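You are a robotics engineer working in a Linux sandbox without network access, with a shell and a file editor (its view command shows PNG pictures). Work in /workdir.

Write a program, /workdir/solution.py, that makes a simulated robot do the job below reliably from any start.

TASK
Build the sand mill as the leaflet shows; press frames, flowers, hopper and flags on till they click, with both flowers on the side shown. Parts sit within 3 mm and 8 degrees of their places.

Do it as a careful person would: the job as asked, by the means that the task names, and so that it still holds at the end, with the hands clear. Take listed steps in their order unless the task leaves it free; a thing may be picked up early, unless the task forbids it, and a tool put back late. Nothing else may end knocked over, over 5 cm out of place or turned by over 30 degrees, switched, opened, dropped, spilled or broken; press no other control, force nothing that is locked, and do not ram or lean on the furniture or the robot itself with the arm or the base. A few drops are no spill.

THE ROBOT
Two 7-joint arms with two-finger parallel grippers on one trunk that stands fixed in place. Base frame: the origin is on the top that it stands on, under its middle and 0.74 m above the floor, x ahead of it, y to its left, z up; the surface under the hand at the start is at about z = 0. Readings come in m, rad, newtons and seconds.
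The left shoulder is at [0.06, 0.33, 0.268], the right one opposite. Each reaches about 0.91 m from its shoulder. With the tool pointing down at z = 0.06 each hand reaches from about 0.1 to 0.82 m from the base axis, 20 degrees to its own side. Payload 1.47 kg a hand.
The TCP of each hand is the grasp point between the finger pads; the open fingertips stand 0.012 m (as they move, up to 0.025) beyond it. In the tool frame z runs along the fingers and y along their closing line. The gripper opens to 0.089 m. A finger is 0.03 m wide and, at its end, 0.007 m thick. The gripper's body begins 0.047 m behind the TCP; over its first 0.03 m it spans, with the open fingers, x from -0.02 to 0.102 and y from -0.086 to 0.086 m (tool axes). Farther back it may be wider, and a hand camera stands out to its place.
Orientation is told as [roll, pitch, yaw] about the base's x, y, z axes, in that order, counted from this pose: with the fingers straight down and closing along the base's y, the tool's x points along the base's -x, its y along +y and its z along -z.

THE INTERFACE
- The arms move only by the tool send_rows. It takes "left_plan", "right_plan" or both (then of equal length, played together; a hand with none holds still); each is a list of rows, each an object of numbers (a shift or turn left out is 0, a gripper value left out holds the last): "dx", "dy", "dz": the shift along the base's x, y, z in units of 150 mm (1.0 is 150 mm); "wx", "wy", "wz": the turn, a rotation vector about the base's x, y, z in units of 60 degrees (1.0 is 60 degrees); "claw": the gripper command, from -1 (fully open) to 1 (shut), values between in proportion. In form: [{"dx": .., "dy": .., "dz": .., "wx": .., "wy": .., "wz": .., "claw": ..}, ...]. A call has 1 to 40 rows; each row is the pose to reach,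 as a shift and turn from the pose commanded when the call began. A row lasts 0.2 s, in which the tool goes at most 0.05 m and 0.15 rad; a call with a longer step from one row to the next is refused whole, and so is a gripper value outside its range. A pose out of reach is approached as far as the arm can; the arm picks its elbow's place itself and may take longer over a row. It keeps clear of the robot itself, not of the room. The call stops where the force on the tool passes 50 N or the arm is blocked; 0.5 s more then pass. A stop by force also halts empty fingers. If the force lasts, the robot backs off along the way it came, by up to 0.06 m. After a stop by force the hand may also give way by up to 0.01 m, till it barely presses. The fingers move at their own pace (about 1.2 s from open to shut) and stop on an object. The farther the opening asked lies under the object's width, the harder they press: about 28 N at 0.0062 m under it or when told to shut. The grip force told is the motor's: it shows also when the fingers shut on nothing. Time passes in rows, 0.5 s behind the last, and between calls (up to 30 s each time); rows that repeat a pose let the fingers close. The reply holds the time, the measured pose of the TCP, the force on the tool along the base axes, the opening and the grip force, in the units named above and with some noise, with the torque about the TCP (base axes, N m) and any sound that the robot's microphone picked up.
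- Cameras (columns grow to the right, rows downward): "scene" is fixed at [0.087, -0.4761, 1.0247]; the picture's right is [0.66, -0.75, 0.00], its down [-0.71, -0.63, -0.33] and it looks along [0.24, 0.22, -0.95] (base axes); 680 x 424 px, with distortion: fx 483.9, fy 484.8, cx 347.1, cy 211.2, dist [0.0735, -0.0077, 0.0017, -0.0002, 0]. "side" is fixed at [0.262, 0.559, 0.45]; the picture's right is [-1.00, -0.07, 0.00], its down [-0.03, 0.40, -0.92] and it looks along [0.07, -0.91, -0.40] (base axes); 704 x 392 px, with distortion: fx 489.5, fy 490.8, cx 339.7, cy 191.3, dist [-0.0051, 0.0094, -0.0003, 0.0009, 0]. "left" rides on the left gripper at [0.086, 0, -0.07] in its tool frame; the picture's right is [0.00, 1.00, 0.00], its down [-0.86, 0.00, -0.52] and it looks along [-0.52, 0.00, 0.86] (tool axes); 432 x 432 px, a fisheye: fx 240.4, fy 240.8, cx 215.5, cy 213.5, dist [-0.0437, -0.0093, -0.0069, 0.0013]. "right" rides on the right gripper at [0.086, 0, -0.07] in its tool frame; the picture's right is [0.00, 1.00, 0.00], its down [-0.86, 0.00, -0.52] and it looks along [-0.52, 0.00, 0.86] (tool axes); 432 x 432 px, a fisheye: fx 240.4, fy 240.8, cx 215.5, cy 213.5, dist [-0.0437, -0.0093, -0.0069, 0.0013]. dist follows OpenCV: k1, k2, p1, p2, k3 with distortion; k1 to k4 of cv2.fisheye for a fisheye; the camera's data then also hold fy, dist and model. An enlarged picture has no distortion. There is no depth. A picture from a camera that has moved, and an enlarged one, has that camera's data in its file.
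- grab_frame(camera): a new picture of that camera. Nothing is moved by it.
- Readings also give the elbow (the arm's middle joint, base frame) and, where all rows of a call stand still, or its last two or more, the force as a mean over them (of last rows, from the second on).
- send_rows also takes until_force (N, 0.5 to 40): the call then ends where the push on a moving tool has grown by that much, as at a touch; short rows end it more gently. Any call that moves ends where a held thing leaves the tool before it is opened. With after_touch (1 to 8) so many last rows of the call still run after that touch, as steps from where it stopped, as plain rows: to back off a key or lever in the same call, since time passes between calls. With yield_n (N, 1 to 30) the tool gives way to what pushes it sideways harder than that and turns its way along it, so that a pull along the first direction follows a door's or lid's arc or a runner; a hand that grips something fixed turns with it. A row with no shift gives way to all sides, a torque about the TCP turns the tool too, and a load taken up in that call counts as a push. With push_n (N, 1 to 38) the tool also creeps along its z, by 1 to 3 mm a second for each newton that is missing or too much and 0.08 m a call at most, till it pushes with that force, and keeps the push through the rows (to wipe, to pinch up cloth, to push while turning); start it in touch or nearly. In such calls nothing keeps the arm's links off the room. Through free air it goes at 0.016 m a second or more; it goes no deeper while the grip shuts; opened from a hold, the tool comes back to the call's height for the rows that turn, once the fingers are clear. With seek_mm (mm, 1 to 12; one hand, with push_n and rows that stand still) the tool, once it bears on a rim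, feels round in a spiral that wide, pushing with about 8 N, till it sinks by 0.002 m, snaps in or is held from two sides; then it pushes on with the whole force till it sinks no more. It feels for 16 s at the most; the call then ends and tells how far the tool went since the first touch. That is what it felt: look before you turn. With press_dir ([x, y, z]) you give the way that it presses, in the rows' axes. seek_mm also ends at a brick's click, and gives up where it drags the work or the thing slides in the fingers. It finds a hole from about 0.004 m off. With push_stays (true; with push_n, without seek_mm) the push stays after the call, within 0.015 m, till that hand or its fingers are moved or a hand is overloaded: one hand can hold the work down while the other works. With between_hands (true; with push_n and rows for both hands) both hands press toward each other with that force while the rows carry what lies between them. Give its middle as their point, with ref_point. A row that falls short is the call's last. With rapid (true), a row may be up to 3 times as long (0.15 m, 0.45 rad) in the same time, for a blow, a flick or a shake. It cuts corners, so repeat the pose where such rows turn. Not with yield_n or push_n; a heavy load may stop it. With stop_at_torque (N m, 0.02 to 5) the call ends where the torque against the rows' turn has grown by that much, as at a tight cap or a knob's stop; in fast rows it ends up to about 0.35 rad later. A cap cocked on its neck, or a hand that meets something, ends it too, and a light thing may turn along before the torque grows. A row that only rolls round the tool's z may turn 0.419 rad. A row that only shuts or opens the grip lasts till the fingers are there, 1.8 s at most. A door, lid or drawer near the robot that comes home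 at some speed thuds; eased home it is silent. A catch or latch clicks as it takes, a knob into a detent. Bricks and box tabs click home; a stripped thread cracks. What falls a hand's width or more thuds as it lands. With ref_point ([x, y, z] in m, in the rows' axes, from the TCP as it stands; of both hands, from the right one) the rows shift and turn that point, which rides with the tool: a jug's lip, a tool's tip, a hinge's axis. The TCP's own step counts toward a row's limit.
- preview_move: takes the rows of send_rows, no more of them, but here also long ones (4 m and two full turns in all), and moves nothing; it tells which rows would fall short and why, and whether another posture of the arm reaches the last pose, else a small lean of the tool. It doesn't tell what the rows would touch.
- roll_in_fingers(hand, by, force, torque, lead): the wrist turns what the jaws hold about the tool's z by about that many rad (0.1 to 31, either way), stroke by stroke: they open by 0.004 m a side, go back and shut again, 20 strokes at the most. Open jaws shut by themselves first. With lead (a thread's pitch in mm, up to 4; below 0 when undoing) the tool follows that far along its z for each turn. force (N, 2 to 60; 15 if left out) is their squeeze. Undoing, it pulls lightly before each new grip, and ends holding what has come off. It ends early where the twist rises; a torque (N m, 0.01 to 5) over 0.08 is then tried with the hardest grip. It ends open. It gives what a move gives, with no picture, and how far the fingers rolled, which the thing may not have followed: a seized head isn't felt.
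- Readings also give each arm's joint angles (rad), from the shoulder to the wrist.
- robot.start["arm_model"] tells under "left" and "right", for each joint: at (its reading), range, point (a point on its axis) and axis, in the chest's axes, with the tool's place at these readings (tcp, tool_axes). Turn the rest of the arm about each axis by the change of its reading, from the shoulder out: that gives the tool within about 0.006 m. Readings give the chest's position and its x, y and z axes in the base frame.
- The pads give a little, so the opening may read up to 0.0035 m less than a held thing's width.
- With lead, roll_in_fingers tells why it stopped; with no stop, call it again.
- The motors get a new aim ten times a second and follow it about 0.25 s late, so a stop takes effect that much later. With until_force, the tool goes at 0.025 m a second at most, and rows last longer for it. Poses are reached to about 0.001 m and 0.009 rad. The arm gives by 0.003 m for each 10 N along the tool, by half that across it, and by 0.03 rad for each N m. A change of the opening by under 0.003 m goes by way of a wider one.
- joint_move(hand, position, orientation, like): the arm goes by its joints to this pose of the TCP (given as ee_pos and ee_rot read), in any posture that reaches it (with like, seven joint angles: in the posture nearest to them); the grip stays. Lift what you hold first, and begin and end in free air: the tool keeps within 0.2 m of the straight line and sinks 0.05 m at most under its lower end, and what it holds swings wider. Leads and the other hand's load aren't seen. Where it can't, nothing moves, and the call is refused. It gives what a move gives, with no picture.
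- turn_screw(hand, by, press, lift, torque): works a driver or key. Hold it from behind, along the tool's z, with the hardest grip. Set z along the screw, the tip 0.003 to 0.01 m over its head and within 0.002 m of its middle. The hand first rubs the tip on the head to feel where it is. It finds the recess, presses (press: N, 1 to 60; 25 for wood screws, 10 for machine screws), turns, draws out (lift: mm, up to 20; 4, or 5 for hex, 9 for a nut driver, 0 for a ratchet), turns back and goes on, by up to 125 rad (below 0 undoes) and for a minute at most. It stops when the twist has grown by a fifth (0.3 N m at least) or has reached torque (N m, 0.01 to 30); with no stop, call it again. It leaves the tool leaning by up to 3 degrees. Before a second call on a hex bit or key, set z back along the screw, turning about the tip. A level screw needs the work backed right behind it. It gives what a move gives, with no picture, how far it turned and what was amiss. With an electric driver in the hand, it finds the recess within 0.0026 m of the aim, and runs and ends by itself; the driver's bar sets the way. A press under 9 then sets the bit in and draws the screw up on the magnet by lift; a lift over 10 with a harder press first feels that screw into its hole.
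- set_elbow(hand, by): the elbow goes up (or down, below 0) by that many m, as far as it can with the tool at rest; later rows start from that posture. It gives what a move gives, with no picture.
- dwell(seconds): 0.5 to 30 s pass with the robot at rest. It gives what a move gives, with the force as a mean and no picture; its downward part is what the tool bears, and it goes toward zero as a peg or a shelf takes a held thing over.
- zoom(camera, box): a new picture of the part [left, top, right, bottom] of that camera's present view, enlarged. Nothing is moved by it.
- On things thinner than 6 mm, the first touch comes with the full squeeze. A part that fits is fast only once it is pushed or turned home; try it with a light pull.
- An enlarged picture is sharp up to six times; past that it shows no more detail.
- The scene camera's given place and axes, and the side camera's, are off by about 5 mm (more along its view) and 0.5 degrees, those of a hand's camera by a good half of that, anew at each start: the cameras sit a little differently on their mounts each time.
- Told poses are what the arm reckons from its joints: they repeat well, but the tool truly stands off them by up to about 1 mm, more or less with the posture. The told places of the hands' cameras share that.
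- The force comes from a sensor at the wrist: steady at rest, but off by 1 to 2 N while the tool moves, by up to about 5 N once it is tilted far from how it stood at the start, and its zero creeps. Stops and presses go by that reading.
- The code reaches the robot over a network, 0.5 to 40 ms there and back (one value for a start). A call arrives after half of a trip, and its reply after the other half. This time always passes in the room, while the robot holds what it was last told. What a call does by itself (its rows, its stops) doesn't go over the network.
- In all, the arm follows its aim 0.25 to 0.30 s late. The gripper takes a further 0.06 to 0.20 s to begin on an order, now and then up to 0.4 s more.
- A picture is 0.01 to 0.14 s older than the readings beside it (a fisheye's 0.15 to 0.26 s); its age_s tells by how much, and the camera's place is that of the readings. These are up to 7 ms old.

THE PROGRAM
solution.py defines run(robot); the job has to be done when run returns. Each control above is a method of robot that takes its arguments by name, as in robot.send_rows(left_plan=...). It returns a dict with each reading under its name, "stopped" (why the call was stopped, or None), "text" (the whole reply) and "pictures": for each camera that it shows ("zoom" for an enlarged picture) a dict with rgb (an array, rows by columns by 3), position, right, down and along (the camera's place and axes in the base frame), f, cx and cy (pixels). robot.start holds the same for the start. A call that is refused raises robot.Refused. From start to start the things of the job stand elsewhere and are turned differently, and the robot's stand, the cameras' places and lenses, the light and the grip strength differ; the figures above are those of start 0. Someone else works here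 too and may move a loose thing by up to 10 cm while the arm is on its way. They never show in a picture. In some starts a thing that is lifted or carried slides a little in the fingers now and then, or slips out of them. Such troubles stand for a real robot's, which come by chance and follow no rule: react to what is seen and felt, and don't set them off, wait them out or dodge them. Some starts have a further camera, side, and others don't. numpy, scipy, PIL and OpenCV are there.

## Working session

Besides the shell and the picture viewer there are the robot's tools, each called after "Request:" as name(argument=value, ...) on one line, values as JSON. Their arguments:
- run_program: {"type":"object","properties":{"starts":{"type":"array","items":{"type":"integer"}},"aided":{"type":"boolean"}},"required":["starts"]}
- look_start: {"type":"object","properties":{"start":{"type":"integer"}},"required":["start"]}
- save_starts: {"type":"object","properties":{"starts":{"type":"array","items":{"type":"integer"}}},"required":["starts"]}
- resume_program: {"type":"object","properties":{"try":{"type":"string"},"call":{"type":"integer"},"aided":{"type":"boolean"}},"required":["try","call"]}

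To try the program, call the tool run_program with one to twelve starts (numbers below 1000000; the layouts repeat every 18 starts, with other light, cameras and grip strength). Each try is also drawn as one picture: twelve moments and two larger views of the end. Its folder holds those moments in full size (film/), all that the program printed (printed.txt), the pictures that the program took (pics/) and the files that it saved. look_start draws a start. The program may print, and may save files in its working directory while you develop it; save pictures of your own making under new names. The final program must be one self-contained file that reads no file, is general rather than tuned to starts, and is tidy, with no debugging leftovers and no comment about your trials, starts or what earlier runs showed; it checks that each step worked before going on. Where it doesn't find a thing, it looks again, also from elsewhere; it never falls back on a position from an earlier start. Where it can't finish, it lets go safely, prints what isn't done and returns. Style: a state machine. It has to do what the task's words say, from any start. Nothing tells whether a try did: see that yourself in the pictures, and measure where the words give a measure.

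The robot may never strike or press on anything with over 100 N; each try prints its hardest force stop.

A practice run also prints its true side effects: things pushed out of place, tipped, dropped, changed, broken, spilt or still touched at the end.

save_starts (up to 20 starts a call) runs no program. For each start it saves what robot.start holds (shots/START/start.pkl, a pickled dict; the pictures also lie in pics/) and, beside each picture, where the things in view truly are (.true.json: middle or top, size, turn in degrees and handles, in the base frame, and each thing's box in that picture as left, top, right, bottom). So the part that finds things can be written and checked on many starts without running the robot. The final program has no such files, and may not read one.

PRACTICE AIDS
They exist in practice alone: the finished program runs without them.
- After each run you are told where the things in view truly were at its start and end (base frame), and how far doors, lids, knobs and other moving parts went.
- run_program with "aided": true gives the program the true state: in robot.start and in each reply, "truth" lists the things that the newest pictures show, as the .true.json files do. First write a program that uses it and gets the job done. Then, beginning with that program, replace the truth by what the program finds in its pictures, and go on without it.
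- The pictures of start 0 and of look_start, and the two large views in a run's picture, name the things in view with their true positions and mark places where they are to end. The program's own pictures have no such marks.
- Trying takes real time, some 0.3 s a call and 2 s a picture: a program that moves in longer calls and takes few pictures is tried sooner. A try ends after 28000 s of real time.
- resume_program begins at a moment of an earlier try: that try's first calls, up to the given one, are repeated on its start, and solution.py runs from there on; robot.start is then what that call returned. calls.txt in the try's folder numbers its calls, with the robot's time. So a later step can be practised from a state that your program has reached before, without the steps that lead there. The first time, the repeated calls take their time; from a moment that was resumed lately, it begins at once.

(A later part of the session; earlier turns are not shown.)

Request:
run_program(starts=[128,136,140,143,131,139,137,129,130,133,135,138])

```text
start 128: the program ran to its end; ended at 1418 s after 889 calls; force stops 0; side effects: none; picture: runs/051_start128/film.png
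truly, at the start (base frame, m): green mill base middle [0.257, 0.012, 0.014], turned 3.0 degrees; white mill floor middle [0.108, -0.07, 0.008], turned -113.0 degrees; purple mill roof middle [0.308, -0.175, 0.008], turned -117.0 degrees; yellow mill wheel middle [0.215, 0.161, 0.031], turned 160.0 degrees; orange mill wheel middle [0.195, 0.294, 0.023], turned 180.0 degrees; red toy spade middle [0.34, -0.312, 0.053], turned -90.0 degrees; blue toy rake middle [0.34, -0.378, 0.048], turned -90.0 degrees; white sieve middle [0.401, -0.039, 0.014], turned -159.0 degrees; tall blue frame middle [0.345, 0.29, 0.055], turned -90.0 degrees; short teal frame middle [0.345, 0.24, 0.046], turned -90.0 degrees; tall blue frame middle [0.345, 0.19, 0.055], turned -90.0 degrees; short teal frame middle [0.345, 0.14, 0.046], turned -90.0 degrees; pink flower middle [0.22, -0.312, 0.03], turned -90.0 degrees; yellow flag middle [0.157, -0.413, 0.004], turned -8.0 degrees; pink flower middle [0.29, -0.362, 0.03], turned -78.0 degrees; yellow flag middle [0.487, -0.331, 0.004], turned 18.0 degrees
truly, at the end (base frame, m): green mill base middle [0.298, 0.013, 0.014], turned -90.0 degrees; white mill floor middle [0.298, 0.013, 0.104], turned -89.0 degrees; purple mill roof middle [0.297, 0.013, 0.178], turned -89.0 degrees; yellow mill wheel middle [0.299, 0.008, 0.056], turned -179.0 degrees; orange mill wheel middle [0.298, 0.007, 0.139], turned -179.0 degrees; red toy spade middle [0.339, 0.075, 0.053], turned -91.0 degrees; blue toy rake middle [0.339, -0.048, 0.048], turned 89.0 degrees; white sieve middle [0.297, 0.013, 0.226], turned -132.0 degrees; tall blue frame middle [0.298, -0.017, 0.055], turned -89.0 degrees; short teal frame middle [0.299, -0.017, 0.138],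 turned -89.0 degrees; tall blue frame middle [0.298, 0.043, 0.055], turned -90.0 degrees; short teal frame middle [0.298, 0.043, 0.138], turned -89.0 degrees; pink flower middle [0.299, -0.033, 0.056], turned 1.0 degrees; yellow flag middle [0.307, 0.055, 0.214], turned -89.0 degrees; pink flower middle [0.299, -0.034, 0.139], turned 1.0 degrees; yellow flag middle [0.308, -0.029, 0.214], turned -89.0 degrees
PICK_UP: the rake is not where it was expected
PICK_UP: the right hand was stopped: out of reach
PICK_UP: the right hand was stopped: out of reach
PICK_UP: seen from close by, the flag needs another grasp
PICK_UP: the fingers met something on their way to the sieve

start 136: the program ran to its end; ended at 1319 s after 830 calls; force stops 0; side effects: none; picture: runs/051_start136/film.png
truly, at the start (base frame, m): green mill base middle [0.168, 0.019, 0.014], turned -3.0 degrees; white mill floor middle [0.095, -0.129, 0.008], turned 95.0 degrees; purple mill roof middle [0.316, -0.105, 0.008], turned 117.0 degrees; yellow mill wheel middle [0.197, 0.138, 0.031], turned 179.0 degrees; orange mill wheel middle [0.175, 0.32, 0.023], turned 175.0 degrees; red toy spade middle [0.29, -0.312, 0.053], turned -90.0 degrees; blue toy rake middle [0.29, -0.378, 0.048], turned -90.0 degrees; white sieve middle [0.306, 0.006, 0.014], turned -138.0 degrees; tall blue frame middle [0.295, 0.29, 0.055], turned -90.0 degrees; short teal frame middle [0.295, 0.24, 0.046], turned -90.0 degrees; tall blue frame middle [0.295, 0.19, 0.055], turned -90.0 degrees; short teal frame middle [0.295, 0.14, 0.046], turned -90.0 degrees; pink flower middle [0.195, -0.319, 0.03], turned -92.0 degrees; yellow flag middle [0.355, -0.452, 0.004], turned -85.0 degrees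; pink flower middle [0.17, -0.378, 0.03], turned -90.0 degrees; yellow flag middle [0.09, -0.201, 0.013], turned -135.0 degrees
truly, at the end (base frame, m): green mill base middle [0.319, 0.018, 0.014], turned -90.0 degrees; white mill floor middle [0.319, 0.018, 0.104], turned 90.0 degrees; purple mill roof middle [0.319, 0.017, 0.178], turned 90.0 degrees; yellow mill wheel middle [0.32, 0.011, 0.056], turned -179.0 degrees; orange mill wheel middle [0.319, 0.011, 0.139], turned 180.0 degrees; red toy spade middle [0.359, 0.08, 0.053], turned -89.0 degrees; blue toy rake middle [0.36, -0.044, 0.048], turned 88.0 degrees; white sieve middle [0.319, 0.017, 0.226], turned -111.0 degrees; tall blue frame middle [0.319, -0.012, 0.055], turned -90.0 degrees; short teal frame middle [0.319, 0.048, 0.138], turned -90.0 degrees; tall blue frame middle [0.319, 0.048, 0.055], turned -90.0 degrees; short teal frame middle [0.319, -0.012, 0.138], turned -90.0 degrees; pink flower middle [0.32, -0.029, 0.056], turned 1.0 degrees; yellow flag middle [0.329, 0.059, 0.214], turned -90.0 degrees; pink flower middle [0.319, -0.029, 0.139], turned -3.0 degrees; yellow flag middle [0.329, -0.025, 0.214], turned -90.0 degrees
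PICK_UP: seen from close by, the flag needs another grasp

start 140: the program ran to its end; ended at 1176 s after 768 calls; force stops 0; side effects: none; picture: runs/051_start140/film.png
truly, at the start (base frame, m): green mill base middle [0.225, -0.044, 0.014], turned -56.0 degrees; white mill floor middle [-0.002, -0.116, 0.008], turned 21.0 degrees; purple mill roof middle [0.487, -0.303, 0.008], turned 70.0 degrees; yellow mill wheel middle [0.155, 0.144, 0.031], turned -152.0 degrees; orange mill wheel middle [0.244, 0.307, 0.023], turned 171.0 degrees; red toy spade middle [0.34, -0.312, 0.053], turned -90.0 degrees; blue toy rake middle [0.34, -0.378, 0.048], turned -90.0 degrees; white sieve middle [0.42, 0.03, 0.014], turned 63.0 degrees; tall blue frame middle [0.345, 0.29, 0.055], turned -90.0 degrees; short teal frame middle [0.345, 0.24, 0.046], turned -90.0 degrees; tall blue frame middle [0.345, 0.19, 0.055], turned -90.0 degrees; short teal frame middle [0.345, 0.14, 0.046], turned -90.0 degrees; pink flower middle [0.27, -0.317, 0.03], turned -81.0 degrees; yellow flag middle [0.515, -0.321, 0.01], turned -105.0 degrees; pink flower middle [0.22, -0.378, 0.03], turned -90.0 degrees; yellow flag middle [0.415, -0.208, 0.017], turned -157.0 degrees
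truly, at the end (base frame, m): green mill base middle [0.318, -0.042, 0.014], turned -90.0 degrees; white mill floor middle [0.318, -0.042, 0.104], turned 91.0 degrees; purple mill roof middle [0.317, -0.042, 0.178], turned -89.0 degrees; yellow mill wheel middle [0.318, -0.049, 0.056], turned -180.0 degrees; orange mill wheel middle [0.318, -0.049, 0.139], turned -178.0 degrees; red toy spade middle [0.358, 0.02, 0.053], turned -90.0 degrees; blue toy rake middle [0.358, -0.104, 0.048], turned 91.0 degrees; white sieve middle [0.318, -0.042, 0.226], turned 60.0 degrees; tall blue frame middle [0.318, -0.072, 0.055], turned -89.0 degrees; short teal frame middle [0.319, -0.072, 0.138], turned -89.0 degrees; tall blue frame middle [0.318, -0.012, 0.055], turned -90.0 degrees; short teal frame middle [0.317, -0.012, 0.138], turned -89.0 degrees; pink flower middle [0.318, -0.089, 0.056], turned -180.0 degrees; yellow flag middle [0.327, 0.0, 0.214], turned -89.0 degrees; pink flower middle [0.32, -0.089, 0.139], turned 2.0 degrees; yellow flag middle [0.328, -0.084, 0.214], turned -88.0 degrees
PICK_UP: the rake is not where it was expected

start 143: the program ran to its end; ended at 1084 s after 731 calls; force stops 0; side effects: none; picture: runs/051_start143/film.png
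truly, at the start (base frame, m): green mill base middle [0.292, -0.051, 0.014], turned -88.0 degrees; white mill floor middle [0.167, -0.23, 0.008], turned -84.0 degrees; purple mill roof middle [0.319, -0.253, 0.008], turned -92.0 degrees; yellow mill wheel middle [0.155, 0.107, 0.031], turned 160.0 degrees; orange mill wheel middle [0.169, 0.23, 0.023], turned -175.0 degrees; red toy spade middle [0.34, -0.362, 0.053], turned -90.0 degrees; blue toy rake middle [0.34, -0.428, 0.048], turned -90.0 degrees; white sieve middle [0.126, -0.062, 0.014], turned -16.0 degrees; tall blue frame middle [0.345, 0.24, 0.055], turned -90.0 degrees; short teal frame middle [0.345, 0.19, 0.046], turned -90.0 degrees; tall blue frame middle [0.345, 0.14, 0.055], turned -90.0 degrees; short teal frame middle [0.345, 0.09, 0.046], turned -90.0 degrees; pink flower middle [0.22, -0.362, 0.03], turned -90.0 degrees; yellow flag middle [0.412, -0.125, 0.004], turned -164.0 degrees; pink flower middle [0.287, -0.417, 0.03], turned -64.0 degrees; yellow flag middle [0.259, -0.198, 0.004], turned -53.0 degrees
truly, at the end (base frame, m): green mill base middle [0.291, -0.051, 0.014], turned -88.0 degrees; white mill floor middle [0.29, -0.051, 0.104], turned -88.0 degrees; purple mill roof middle [0.291, -0.051, 0.178], turned -88.0 degrees; yellow mill wheel middle [0.291, -0.057, 0.056], turned -177.0 degrees; orange mill wheel middle [0.291, -0.058, 0.139], turned -178.0 degrees; red toy spade middle [0.329, 0.013, 0.053], turned -89.0 degrees; blue toy rake middle [0.334, -0.111, 0.048], turned 91.0 degrees; white sieve middle [0.291, -0.051, 0.226], turned -37.0 degrees; tall blue frame middle [0.292, -0.081, 0.055], turned -88.0 degrees; short teal frame middle [0.292, -0.081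, 0.138], turned -88.0 degrees; tall blue frame middle [0.29, -0.021, 0.055], turned -87.0 degrees; short teal frame middle [0.289, -0.021, 0.138], turned -87.0 degrees; pink flower middle [0.293, -0.097, 0.056], turned 3.0 degrees; yellow flag middle [0.299, -0.009, 0.214], turned -87.0 degrees; pink flower middle [0.293, -0.098, 0.139], turned 2.0 degrees; yellow flag middle [0.302, -0.092, 0.214], turned -88.0 degrees

start 131: the program ran to its end; ended at 1174 s after 782 calls; force stops 0; side effects: none; picture: runs/051_start131/film.png
truly, at the start (base frame, m): green mill base middle [0.244, -0.053, 0.014], turned -96.0 degrees; white mill floor middle [0.422, -0.047, 0.008], turned 60.0 degrees; purple mill roof middle [0.349, -0.215, 0.008], turned 68.0 degrees; yellow mill wheel middle [0.245, 0.138, 0.031], turned -176.0 degrees; orange mill wheel middle [0.207, 0.263, 0.023], turned 179.0 degrees; red toy spade middle [0.39, -0.312, 0.053], turned -90.0 degrees; blue toy rake middle [0.39, -0.378, 0.048], turned -90.0 degrees; white sieve middle [0.408, 0.075, 0.014], turned 53.0 degrees; tall blue frame middle [0.395, 0.29, 0.055], turned -90.0 degrees; short teal frame middle [0.395, 0.24, 0.046], turned -90.0 degrees; tall blue frame middle [0.395, 0.19, 0.055], turned -90.0 degrees; short teal frame middle [0.395, 0.14, 0.046], turned -90.0 degrees; pink flower middle [0.329, -0.316, 0.03], turned -90.0 degrees; yellow flag middle [0.162, -0.279, 0.015], turned -40.0 degrees; pink flower middle [0.27, -0.378, 0.03], turned -90.0 degrees; yellow flag middle [0.465, -0.133, 0.004], turned 37.0 degrees
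truly, at the end (base frame, m): green mill base middle [0.296, -0.055, 0.014], turned -89.0 degrees; white mill floor middle [0.296, -0.055, 0.104], turned 92.0 degrees; purple mill roof middle [0.295, -0.055, 0.178], turned 91.0 degrees; yellow mill wheel middle [0.297, -0.061, 0.056], turned -179.0 degrees; orange mill wheel middle [0.297, -0.061, 0.139], turned -178.0 degrees; red toy spade middle [0.335, 0.008, 0.053], turned -90.0 degrees; blue toy rake middle [0.337, -0.116, 0.048], turned 92.0 degrees; white sieve middle [0.295, -0.055, 0.226], turned 62.0 degrees; tall blue frame middle [0.296, -0.025, 0.055], turned -88.0 degrees; short teal frame middle [0.295, -0.025, 0.138], turned -88.0 degrees; tall blue frame middle [0.297, -0.085, 0.055], turned -89.0 degrees; short teal frame middle [0.297, -0.085, 0.138], turned -88.0 degrees; pink flower middle [0.298, -0.101, 0.056], turned -179.0 degrees; yellow flag middle [0.304, -0.013, 0.214], turned -89.0 degrees; pink flower middle [0.298, -0.102, 0.139], turned 173.0 degrees; yellow flag middle [0.306, -0.097, 0.214], turned -88.0 degrees

start 139: the program ran to its end; ended at 1287 s after 831 calls; force stops 0; side effects: none; picture: runs/051_start139/film.png
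truly, at the start (base frame, m): green mill base middle [0.32, -0.357, 0.014], turned -94.0 degrees; white mill floor middle [0.148, -0.475, 0.008], turned 156.0 degrees; purple mill roof middle [0.291, -0.567, 0.008], turned -83.0 degrees; yellow mill wheel middle [0.159, -0.251, 0.031], turned 176.0 degrees; orange mill wheel middle [0.187, -0.14, 0.023], turned -170.0 degrees; red toy spade middle [0.39, -0.662, 0.053], turned -90.0 degrees; blue toy rake middle [0.39, -0.728, 0.048], turned -90.0 degrees; white sieve middle [0.168, -0.38, 0.014], turned 22.0 degrees; tall blue frame middle [0.395, -0.06, 0.055], turned -90.0 degrees; short teal frame middle [0.395, -0.11, 0.046], turned -90.0 degrees; tall blue frame middle [0.395, -0.16, 0.055], turned -90.0 degrees; short teal frame middle [0.395, -0.21, 0.046], turned -90.0 degrees; pink flower middle [0.34, -0.664, 0.03], turned -93.0 degrees; yellow flag middle [0.205, -0.652, 0.004], turned 100.0 degrees; pink flower middle [0.27, -0.728, 0.03], turned -90.0 degrees; yellow flag middle [0.153, -0.719, 0.004], turned 101.0 degrees
truly, at the end (base frame, m): green mill base middle [0.319, -0.357, 0.014], turned -94.0 degrees; white mill floor middle [0.318, -0.356, 0.104], turned 86.0 degrees; purple mill roof middle [0.318, -0.356, 0.178], turned -94.0 degrees; yellow mill wheel middle [0.318, -0.362, 0.056], turned 176.0 degrees; orange mill wheel middle [0.317, -0.362, 0.139], turned 176.0 degrees; red toy spade middle [0.363, -0.298, 0.053], turned -94.0 degrees; blue toy rake middle [0.354, -0.421, 0.048], turned 88.0 degrees; white sieve middle [0.318, -0.356, 0.226], turned 61.0 degrees; tall blue frame middle [0.317, -0.387, 0.055], turned -94.0 degrees; short teal frame middle [0.316, -0.386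, 0.138], turned -94.0 degrees; tall blue frame middle [0.321, -0.327, 0.055], turned -94.0 degrees; short teal frame middle [0.32, -0.326, 0.138], turned -94.0 degrees; pink flower middle [0.315, -0.402, 0.056], turned 176.0 degrees; yellow flag middle [0.33, -0.315, 0.214], turned -95.0 degrees; pink flower middle [0.315, -0.402, 0.139], turned 176.0 degrees; yellow flag middle [0.325, -0.398, 0.214], turned -94.0 degrees
PICK_UP: the fingers met something on their way to the yellow wheel
PICK_UP: the yellow wheel is not where it was expected

start 137: the program ran to its end; ended at 1883 s after 1389 calls; force stops 0; side effects: none; picture: runs/051_start137/film.png
truly, at the start (base frame, m): green mill base middle [0.315, -0.055, 0.014], turned -87.0 degrees; white mill floor middle [0.184, -0.161, 0.008], turned -100.0 degrees; purple mill roof middle [0.357, -0.218, 0.008], turned -6.0 degrees; yellow mill wheel middle [0.291, 0.095, 0.031], turned -175.0 degrees; orange mill wheel middle [0.215, 0.213, 0.023], turned -160.0 degrees; red toy spade middle [0.39, -0.362, 0.053], turned -90.0 degrees; blue toy rake middle [0.39, -0.428, 0.048], turned -90.0 degrees; white sieve middle [0.436, -0.135, 0.014], turned -66.0 degrees; tall blue frame middle [0.395, 0.24, 0.055], turned -90.0 degrees; short teal frame middle [0.395, 0.19, 0.046], turned -90.0 degrees; tall blue frame middle [0.395, 0.14, 0.055], turned -90.0 degrees; short teal frame middle [0.395, 0.09, 0.046], turned -90.0 degrees; pink flower middle [0.31, -0.366, 0.03], turned -105.0 degrees; yellow flag middle [0.488, -0.081, 0.004], turned -30.0 degrees; pink flower middle [0.27, -0.428, 0.03], turned -90.0 degrees; yellow flag middle [0.3, -0.254, 0.004], turned 38.0 degrees
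truly, at the end (base frame, m): green mill base middle [0.316, -0.053, 0.014], turned -87.0 degrees; white mill floor middle [0.315, -0.053, 0.104], turned -86.0 degrees; purple mill roof middle [0.315, -0.053, 0.178], turned -87.0 degrees; yellow mill wheel middle [0.316, -0.06, 0.056], turned -176.0 degrees; orange mill wheel middle [0.316, -0.06, 0.139], turned -176.0 degrees; red toy spade middle [0.351, 0.011, 0.053], turned -87.0 degrees; blue toy rake middle [0.359, -0.113, 0.048], turned 94.0 degrees; white sieve middle [0.315, -0.053, 0.226], turned -70.0 degrees; tall blue frame middle [0.314, -0.023, 0.055], turned -87.0 degrees; short teal frame middle [0.317, -0.083, 0.138], turned -87.0 degrees; tall blue frame middle [0.317, -0.083, 0.055], turned -86.0 degrees; short teal frame middle [0.313, -0.023, 0.138], turned -86.0 degrees; pink flower middle [0.319, -0.1, 0.056], turned 4.0 degrees; yellow flag middle [0.323, -0.011, 0.214], turned -87.0 degrees; pink flower middle [0.318, -0.1, 0.139], turned 179.0 degrees; yellow flag middle [0.327, -0.095, 0.214], turned -87.0 degrees

start 129: the program ran to its end; ended at 1360 s after 839 calls; force stops 0; side effects: none; picture: runs/051_start129/film.png
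truly, at the start (base frame, m): green mill base middle [0.271, -0.031, 0.014], turned -91.0 degrees; white mill floor middle [0.121, -0.071, 0.008], turned -16.0 degrees; purple mill roof middle [0.316, -0.231, 0.008], turned -2.0 degrees; yellow mill wheel middle [0.114, 0.097, 0.031], turned -177.0 degrees; orange mill wheel middle [0.268, 0.274, 0.023], turned -174.0 degrees; red toy spade middle [0.34, -0.312, 0.053], turned -90.0 degrees; blue toy rake middle [0.34, -0.378, 0.048], turned -90.0 degrees; white sieve middle [0.144, 0.262, 0.014], turned -162.0 degrees; tall blue frame middle [0.345, 0.29, 0.055], turned -90.0 degrees; short teal frame middle [0.345, 0.24, 0.046], turned -90.0 degrees; tall blue frame middle [0.345, 0.19, 0.055], turned -90.0 degrees; short teal frame middle [0.345, 0.14, 0.046], turned -90.0 degrees; pink flower middle [0.283, -0.338, 0.03], turned -113.0 degrees; yellow flag middle [0.25, -0.216, 0.005], turned -20.0 degrees; pink flower middle [0.22, -0.378, 0.03], turned -90.0 degrees; yellow flag middle [0.314, -0.15, 0.004], turned -98.0 degrees
truly, at the end (base frame, m): green mill base middle [0.318, -0.009, 0.014], turned -89.0 degrees; white mill floor middle [0.317, -0.009, 0.104], turned -89.0 degrees; purple mill roof middle [0.318, -0.009, 0.178], turned -89.0 degrees; yellow mill wheel middle [0.318, -0.015, 0.056], turned -179.0 degrees; orange mill wheel middle [0.318, -0.015, 0.139], turned -179.0 degrees; red toy spade middle [0.357, 0.054, 0.053], turned -90.0 degrees; blue toy rake middle [0.359, -0.07, 0.048], turned 91.0 degrees; white sieve middle [0.318, -0.009, 0.226], turned -22.0 degrees; tall blue frame middle [0.318, -0.039, 0.055], turned -89.0 degrees; short teal frame middle [0.318, -0.039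, 0.138], turned -89.0 degrees; tall blue frame middle [0.317, 0.021, 0.055], turned -89.0 degrees; short teal frame middle [0.317, 0.021, 0.138], turned -89.0 degrees; pink flower middle [0.319, -0.055, 0.056], turned -179.0 degrees; yellow flag middle [0.329, -0.051, 0.214], turned -89.0 degrees; pink flower middle [0.318, -0.055, 0.139], turned -179.0 degrees; yellow flag middle [0.327, 0.033, 0.214], turned -89.0 degrees
PICK_UP: the sieve is not where it was expected

start 130: the program ran to its end; ended at 1146 s after 743 calls; force stops 0; side effects: none; picture: runs/051_start130/film.png
truly, at the start (base frame, m): green mill base middle [0.248, -0.269, 0.014], turned -93.0 degrees; white mill floor middle [0.206, -0.432, 0.008], turned -53.0 degrees; purple mill roof middle [0.374, -0.465, 0.008], turned -94.0 degrees; yellow mill wheel middle [0.261, -0.12, 0.031], turned 170.0 degrees; orange mill wheel middle [0.139, -0.059, 0.023], turned -152.0 degrees; red toy spade middle [0.39, -0.562, 0.053], turned -90.0 degrees; blue toy rake middle [0.39, -0.628, 0.048], turned -90.0 degrees; white sieve middle [0.456, -0.233, 0.014], turned -13.0 degrees; tall blue frame middle [0.395, 0.04, 0.055], turned -90.0 degrees; short teal frame middle [0.395, -0.01, 0.046], turned -90.0 degrees; tall blue frame middle [0.395, -0.06, 0.055], turned -90.0 degrees; short teal frame middle [0.395, -0.11, 0.046], turned -90.0 degrees; pink flower middle [0.295, -0.567, 0.03], turned -97.0 degrees; yellow flag middle [0.479, -0.553, 0.004], turned -63.0 degrees; pink flower middle [0.27, -0.628, 0.03], turned -90.0 degrees; yellow flag middle [0.185, -0.577, 0.015], turned 156.0 degrees
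truly, at the end (base frame, m): green mill base middle [0.247, -0.268, 0.014], turned -93.0 degrees; white mill floor middle [0.247, -0.269, 0.104], turned 88.0 degrees; purple mill roof middle [0.247, -0.268, 0.178], turned -92.0 degrees; yellow mill wheel middle [0.247, -0.274, 0.056], turned 177.0 degrees; orange mill wheel middle [0.247, -0.275, 0.139], turned 178.0 degrees; red toy spade middle [0.291, -0.209, 0.053], turned -94.0 degrees; blue toy rake middle [0.284, -0.332, 0.048], turned 89.0 degrees; white sieve middle [0.247, -0.268, 0.226], turned -22.0 degrees; tall blue frame middle [0.249, -0.238, 0.055], turned -93.0 degrees; short teal frame middle [0.248, -0.239, 0.138], turned -92.0 degrees; tall blue frame middle [0.246, -0.298, 0.055], turned -92.0 degrees; short teal frame middle [0.246, -0.299, 0.138], turned -92.0 degrees; pink flower middle [0.245, -0.314, 0.056], turned 177.0 degrees; yellow flag middle [0.256, -0.311, 0.214], turned -92.0 degrees; pink flower middle [0.246, -0.315, 0.139], turned -1.0 degrees; yellow flag middle [0.259, -0.227, 0.214], turned -93.0 degrees
PICK_UP: the floor is not where it was expected

start 133: the program ran to its end; ended at 555 s after 208 calls; force stops 0; side effects: none; picture: runs/051_start133/film.png
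truly, at the start (base frame, m): green mill base middle [0.261, -0.046, 0.014], turned 164.0 degrees; white mill floor middle [0.098, -0.198, 0.008], turned 172.0 degrees; purple mill roof middle [0.282, -0.207, 0.008], turned -88.0 degrees; yellow mill wheel middle [0.198, 0.133, 0.031], turned -153.0 degrees; orange mill wheel middle [0.247, 0.295, 0.023], turned -174.0 degrees; red toy spade middle [0.34, -0.312, 0.053], turned -90.0 degrees; blue toy rake middle [0.34, -0.378, 0.048], turned -90.0 degrees; white sieve middle [0.475, 0.337, 0.014], turned -63.0 degrees; tall blue frame middle [0.345, 0.29, 0.055], turned -90.0 degrees; short teal frame middle [0.345, 0.24, 0.046], turned -90.0 degrees; tall blue frame middle [0.345, 0.19, 0.055], turned -90.0 degrees; short teal frame middle [0.345, 0.14, 0.046], turned -90.0 degrees; pink flower middle [0.241, -0.318, 0.03], turned -96.0 degrees; yellow flag middle [0.355, -0.194, 0.012], turned -39.0 degrees; pink flower middle [0.234, -0.378, 0.03], turned -88.0 degrees; yellow flag middle [0.407, -0.433, 0.004], turned -137.0 degrees
truly, at the end (base frame, m): green mill base middle [0.298, -0.044, 0.014], turned -90.0 degrees; white mill floor middle [0.098, -0.198, 0.008], turned 172.0 degrees; purple mill roof middle [0.282, -0.207, 0.008], turned -88.0 degrees; yellow mill wheel middle [0.198, 0.133, 0.031], turned -153.0 degrees; orange mill wheel middle [0.247, 0.295, 0.023], turned -174.0 degrees; red toy spade middle [0.34, -0.312, 0.053], turned -90.0 degrees; blue toy rake middle [0.34, -0.378, 0.048], turned -90.0 degrees; white sieve middle [0.475, 0.337, 0.014], turned -63.0 degrees; tall blue frame middle [0.159, 0.032, 0.049], turned -125.0 degrees; short teal frame middle [0.345, 0.24,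 0.046], turned -90.0 degrees; tall blue frame middle [0.298, -0.014, 0.055], turned -90.0 degrees; short teal frame middle [0.345, 0.14, 0.046], turned -90.0 degrees; pink flower middle [0.241, -0.318, 0.03], turned -96.0 degrees; yellow flag middle [0.355, -0.194, 0.012], turned -39.0 degrees; pink flower middle [0.234, -0.378, 0.03], turned -88.0 degrees; yellow flag middle [0.407, -0.433, 0.004], turned -137.0 degrees
SURVEY: not found: teal frame, rake
SURVEY: not found: rake
SURVEY: not found: rake
PICK_UP: the right arm cannot make way
PICK_UP: no free way for the right arm
RESEAT: no free way for the right arm
INSERT: the right arm cannot make way
INSERT: the right arm cannot make way
INSERT: the right arm cannot make way
PUT_DOWN: the right arm cannot make way
PICK_UP: no free way for the right arm
PICK_UP: no free way for the right arm
PICK_UP: no free way for the right arm
PICK_UP: no free way for the right arm
Not done: the blue frame is not in its place
Not done: the yellow wheel is not in its place
Not done: the floor is not in its place
Not done: the teal frame is not in its place
Not done: the teal frame is not in its place
Not done: the orange wheel is not in its place
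Not done: the roof is not in its place
Not done: the flower is not in its place
Not done: the flower is not in its place
Not done: the hopper is not in its place
Not done: the rake is not in its place
Not done: the spade is not in its place
Not done: the flag is not in its place
Not done: the flag is not in its place
Not done: the sieve is not in its place

start 135: the program ran to its end; ended at 1241 s after 841 calls; force stops 0; side effects: none; picture: runs/051_start135/film.png
truly, at the start (base frame, m): green mill base middle [0.349, -0.057, 0.014], turned -96.0 degrees; white mill floor middle [0.078, -0.189, 0.008], turned -90.0 degrees; purple mill roof middle [0.325, -0.236, 0.008], turned 12.0 degrees; yellow mill wheel middle [0.268, 0.091, 0.031], turned -174.0 degrees; orange mill wheel middle [0.174, 0.197, 0.023], turned -168.0 degrees; red toy spade middle [0.39, -0.362, 0.053], turned -90.0 degrees; blue toy rake middle [0.39, -0.428, 0.048], turned -90.0 degrees; white sieve middle [0.212, -0.01, 0.014], turned 157.0 degrees; tall blue frame middle [0.395, 0.24, 0.055], turned -90.0 degrees; short teal frame middle [0.395, 0.19, 0.046], turned -90.0 degrees; tall blue frame middle [0.395, 0.14, 0.055], turned -90.0 degrees; short teal frame middle [0.395, 0.09, 0.046], turned -90.0 degrees; pink flower middle [0.288, -0.372, 0.03], turned -91.0 degrees; yellow flag middle [0.24, -0.385, 0.013], turned 176.0 degrees; pink flower middle [0.27, -0.428, 0.03], turned -90.0 degrees; yellow flag middle [0.446, -0.272, 0.013], turned 160.0 degrees
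truly, at the end (base frame, m): green mill base middle [0.349, -0.056, 0.014], turned -96.0 degrees; white mill floor middle [0.349, -0.056, 0.104], turned 85.0 degrees; purple mill roof middle [0.348, -0.056, 0.178], turned -96.0 degrees; yellow mill wheel middle [0.349, -0.062, 0.056], turned 175.0 degrees; orange mill wheel middle [0.349, -0.062, 0.139], turned 175.0 degrees; red toy spade middle [0.395, 0.002, 0.053], turned -96.0 degrees; blue toy rake middle [0.383, -0.122, 0.048], turned 86.0 degrees; white sieve middle [0.348, -0.057, 0.226], turned 166.0 degrees; tall blue frame middle [0.346, -0.086, 0.055], turned -95.0 degrees; short teal frame middle [0.351, -0.026, 0.138], turned -95.0 degrees; tall blue frame middle [0.352, -0.026, 0.055], turned -96.0 degrees; short teal frame middle [0.346, -0.086, 0.138], turned -95.0 degrees; pink flower middle [0.345, -0.102, 0.056], turned -5.0 degrees; yellow flag middle [0.363, -0.016, 0.214], turned -96.0 degrees; pink flower middle [0.345, -0.102, 0.139], turned -5.0 degrees; yellow flag middle [0.354, -0.099, 0.214], turned -97.0 degrees
PICK_UP: the sieve is not where it was expected

start 138: the program ran to its end; ended at 1085 s after 708 calls; force stops 0; side effects: none; picture: runs/051_start138/film.png
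truly, at the start (base frame, m): green mill base middle [0.389, -0.103, 0.014], turned -113.0 degrees; white mill floor middle [0.209, -0.256, 0.008], turned -131.0 degrees; purple mill roof middle [0.199, -0.13, 0.008], turned 162.0 degrees; yellow mill wheel middle [0.274, 0.106, 0.031], turned -168.0 degrees; orange mill wheel middle [0.218, 0.219, 0.023], turned -164.0 degrees; red toy spade middle [0.39, -0.362, 0.053], turned -90.0 degrees; blue toy rake middle [0.39, -0.428, 0.048], turned -90.0 degrees; white sieve middle [0.195, 0.0, 0.014], turned -4.0 degrees; tall blue frame middle [0.395, 0.24, 0.055], turned -90.0 degrees; short teal frame middle [0.395, 0.19, 0.046], turned -90.0 degrees; tall blue frame middle [0.395, 0.14, 0.055], turned -90.0 degrees; short teal frame middle [0.395, 0.09, 0.046], turned -90.0 degrees; pink flower middle [0.308, -0.367, 0.03], turned -98.0 degrees; yellow flag middle [0.198, -0.461, 0.004], turned 92.0 degrees; pink flower middle [0.27, -0.428, 0.03], turned -90.0 degrees; yellow flag middle [0.229, -0.194, 0.004], turned 84.0 degrees
truly, at the end (base frame, m): green mill base middle [0.338, -0.103, 0.014], turned -90.0 degrees; white mill floor middle [0.338, -0.103, 0.104], turned 91.0 degrees; purple mill roof middle [0.337, -0.102, 0.178], turned 91.0 degrees; yellow mill wheel middle [0.338, -0.11, 0.056], turned -180.0 degrees; orange mill wheel middle [0.338, -0.109, 0.139], turned -179.0 degrees; red toy spade middle [0.377, -0.04, 0.053], turned -89.0 degrees; blue toy rake middle [0.378, -0.165, 0.048], turned 92.0 degrees; white sieve middle [0.337, -0.102, 0.226], turned -3.0 degrees; tall blue frame middle [0.338, -0.073, 0.055], turned -90.0 degrees; short teal frame middle [0.338, -0.133, 0.138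], turned -89.0 degrees; tall blue frame middle [0.338, -0.133, 0.055], turned -89.0 degrees; short teal frame middle [0.337, -0.073, 0.138], turned -89.0 degrees; pink flower middle [0.338, -0.15, 0.056], turned -180.0 degrees; yellow flag middle [0.346, -0.06, 0.214], turned -89.0 degrees; pink flower middle [0.339, -0.149, 0.139], turned 180.0 degrees; yellow flag middle [0.349, -0.144, 0.214], turned -89.0 degrees
```

```bash
cd /workdir; for d in runs/051_*; do echo "$d $(grep '^==' $d/out.txt | tail -1) | $(grep -c PRESS_HOME $d/out.txt) $(grep -c '== .* RESEAT' $d/out.txt)"; done; grep -E '^(==|!!)' runs/051_start133/out.txt | cut -c1-200; grep -E '^(==|!!)' runs/051_start137/out.txt | cut -c1-160 | tail -32
```

```text
runs/051_start128 == 886 FINISH clicks 9 | 1 0
runs/051_start129 == 837 FINISH clicks 9 | 1 0
runs/051_start130 == 741 FINISH clicks 9 | 1 0
runs/051_start131 == 777 FINISH clicks 9 | 1 1
runs/051_start133 == 207 FINISH clicks 1 | 0 1
runs/051_start135 == 838 FINISH clicks 9 | 3 1
runs/051_start136 == 827 FINISH clicks 9 | 1 0
runs/051_start137 == 1386 FINISH clicks 9 | 8 5
runs/051_start138 == 705 FINISH clicks 9 | 1 0
runs/051_start139 == 829 FINISH clicks 9 | 1 2
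runs/051_start140 == 761 FINISH clicks 9 | 1 0
runs/051_start143 == 724 FINISH clicks 9 | 1 0
== 0 SURVEY clicks 0
!! SURVEY: not found: teal frame, rake
== 55 RECOVER clicks 0
== 55 SURVEY clicks 0
!! SURVEY: not found: rake
== 75 RECOVER clicks 0
== 75 SURVEY clicks 0
!! SURVEY: not found: rake
== 109 RECOVER clicks 0
== 109 SURVEY clicks 0
== 132 PLAN clicks 0
== 132 PICK_UP clicks 0 base left seat 0  (260.0 -46.2 -0.1 | -0.0 -0.1 163.9) lean 0 cost 0.2
!! PICK_UP: the right arm cannot make way
== 134 RECOVER clicks 0
== 134 PLAN clicks 0
== 134 PICK_UP clicks 0 base right seat 0  (260.0 -46.2 -0.1 | -0.0 -0.1 163.9) lean 0 cost 0.2
!! PICK_UP: no free way for the right arm
== 135 RECOVER clicks 0
== 135 PLAN clicks 0
== 135 PICK_UP clicks 0 base left seat 0  (260.0 -46.2 -0.1 | -0.0 -0.1 163.9) lean 0 cost 1.5
== 144 PUT_DOWN clicks 0
== 151 PLAN clicks 0
== 151 PICK_UP clicks 0 blue frame left seat 1  (344.5 190.0 16.0 | -0.2 -0.0 0.0) lean 0 cost 0.2
== 161 INSERT clicks 0
== 178 INSPECT clicks 1
== 180 RESEAT clicks 1
!! RESEAT: no free way for the right arm
== 182 RECOVER clicks 1
== 182 PLAN clicks 1
== 182 PICK_UP clicks 1 blue frame left seat 2  (344.7 290.8 15.9 | 0.6 -0.3 -0.0) lean 0 cost 0.4
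== 191 INSERT clicks 1
!! INSERT: the right arm cannot make way
== 192 RECOVER clicks 1
== 192 INSERT clicks 1
!! INSERT: the right arm cannot make way
== 193 RECOVER clicks 1
== 193 INSERT clicks 1
!! INSERT: the right arm cannot make way
== 194 RECOVER clicks 1
== 194 PUT_DOWN clicks 1
!! PUT_DOWN: the right arm cannot make way
== 195 RECOVER clicks 1
== 195 PUT_DOWN clicks 1
== 202 PLAN clicks 1
== 202 PICK_UP clicks 1 blue frame right seat 2  (160.6 30.5 16.0 | 0.1 1.4 -34.8) lean 13 cost 4.0
!! PICK_UP: no free way for the right arm
== 204 RECOVER clicks 1
== 204 PLAN clicks 1
== 204 PICK_UP clicks 1 blue frame right seat 2  (160.6 30.5 16.0 | 0.1 1.4 -34.8) lean 16 cost 5.3
!! PICK_UP: no free way for the right arm
== 205 RECOVER clicks 1
== 205 PLAN clicks 1
== 205 PICK_UP clicks 1 blue frame right seat 2  (160.6 30.5 16.0 | 0.1 1.4 -34.8) lean 31 cost 6.4
!! PICK_UP: no free way for the right arm
== 206 RECOVER clicks 1
== 206 PLAN clicks 1
== 206 PICK_UP clicks 1 blue frame right seat 2  (160.6 30.5 16.0 | 0.1 1.4 -34.8) lean 31 cost 7.8
!! PICK_UP: no free way for the right arm
== 207 FINISH clicks 1
!! Not done: the blue frame is not in its place
!! Not done: the yellow wheel is not in its place
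!! Not done: the floor is not in its place
!! Not done: the teal frame is not in its place
!! Not done: the teal frame is not in its place
!! Not done: the orange wheel is not in its place
!! Not done: the roof is not in its place
!! Not done: the flower is not in its place
!! Not done: the flower is not in its place
!! Not done: the hopper is not in its place
!! Not done: the rake is not in its place
!! Not done: the spade is not in its place
!! Not done: the flag is not in its place
!! Not done: the flag is not in its place
!! Not done: the sieve is not in its place
== 651 PRESS_HOME clicks 6
== 902 PLAN clicks 6
== 902 PRESS_HOME clicks 6
== 926 PLAN clicks 6
== 926 PRESS_HOME clicks 6
== 968 PLAN clicks 8
== 968 RESEAT clicks 8
== 986 INSPECT clicks 6
== 989 PLAN clicks 6
== 989 PRESS_HOME clicks 6
== 1020 PLAN clicks 6
== 1020 PRESS_HOME clicks 6
== 1128 PLAN clicks 8
== 1128 RESEAT clicks 8
== 1148 INSPECT clicks 6
== 1151 PLAN clicks 6
== 1151 RESEAT clicks 6
== 1169 INSPECT clicks 6
== 1172 PLAN clicks 6
== 1172 PRESS_HOME clicks 6
== 1211 PLAN clicks 8
== 1211 RESEAT clicks 8
== 1239 INSPECT clicks 5
== 1242 PLAN clicks 5
== 1242 RESEAT clicks 5
== 1270 INSPECT clicks 6
== 1273 PLAN clicks 6
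== 1273 PRESS_HOME clicks 6
== 1297 PLAN clicks 7
== 1297 PRESS_HOME clicks 7
== 1386 PLAN clicks 9
== 1386 FINISH clicks 9
```

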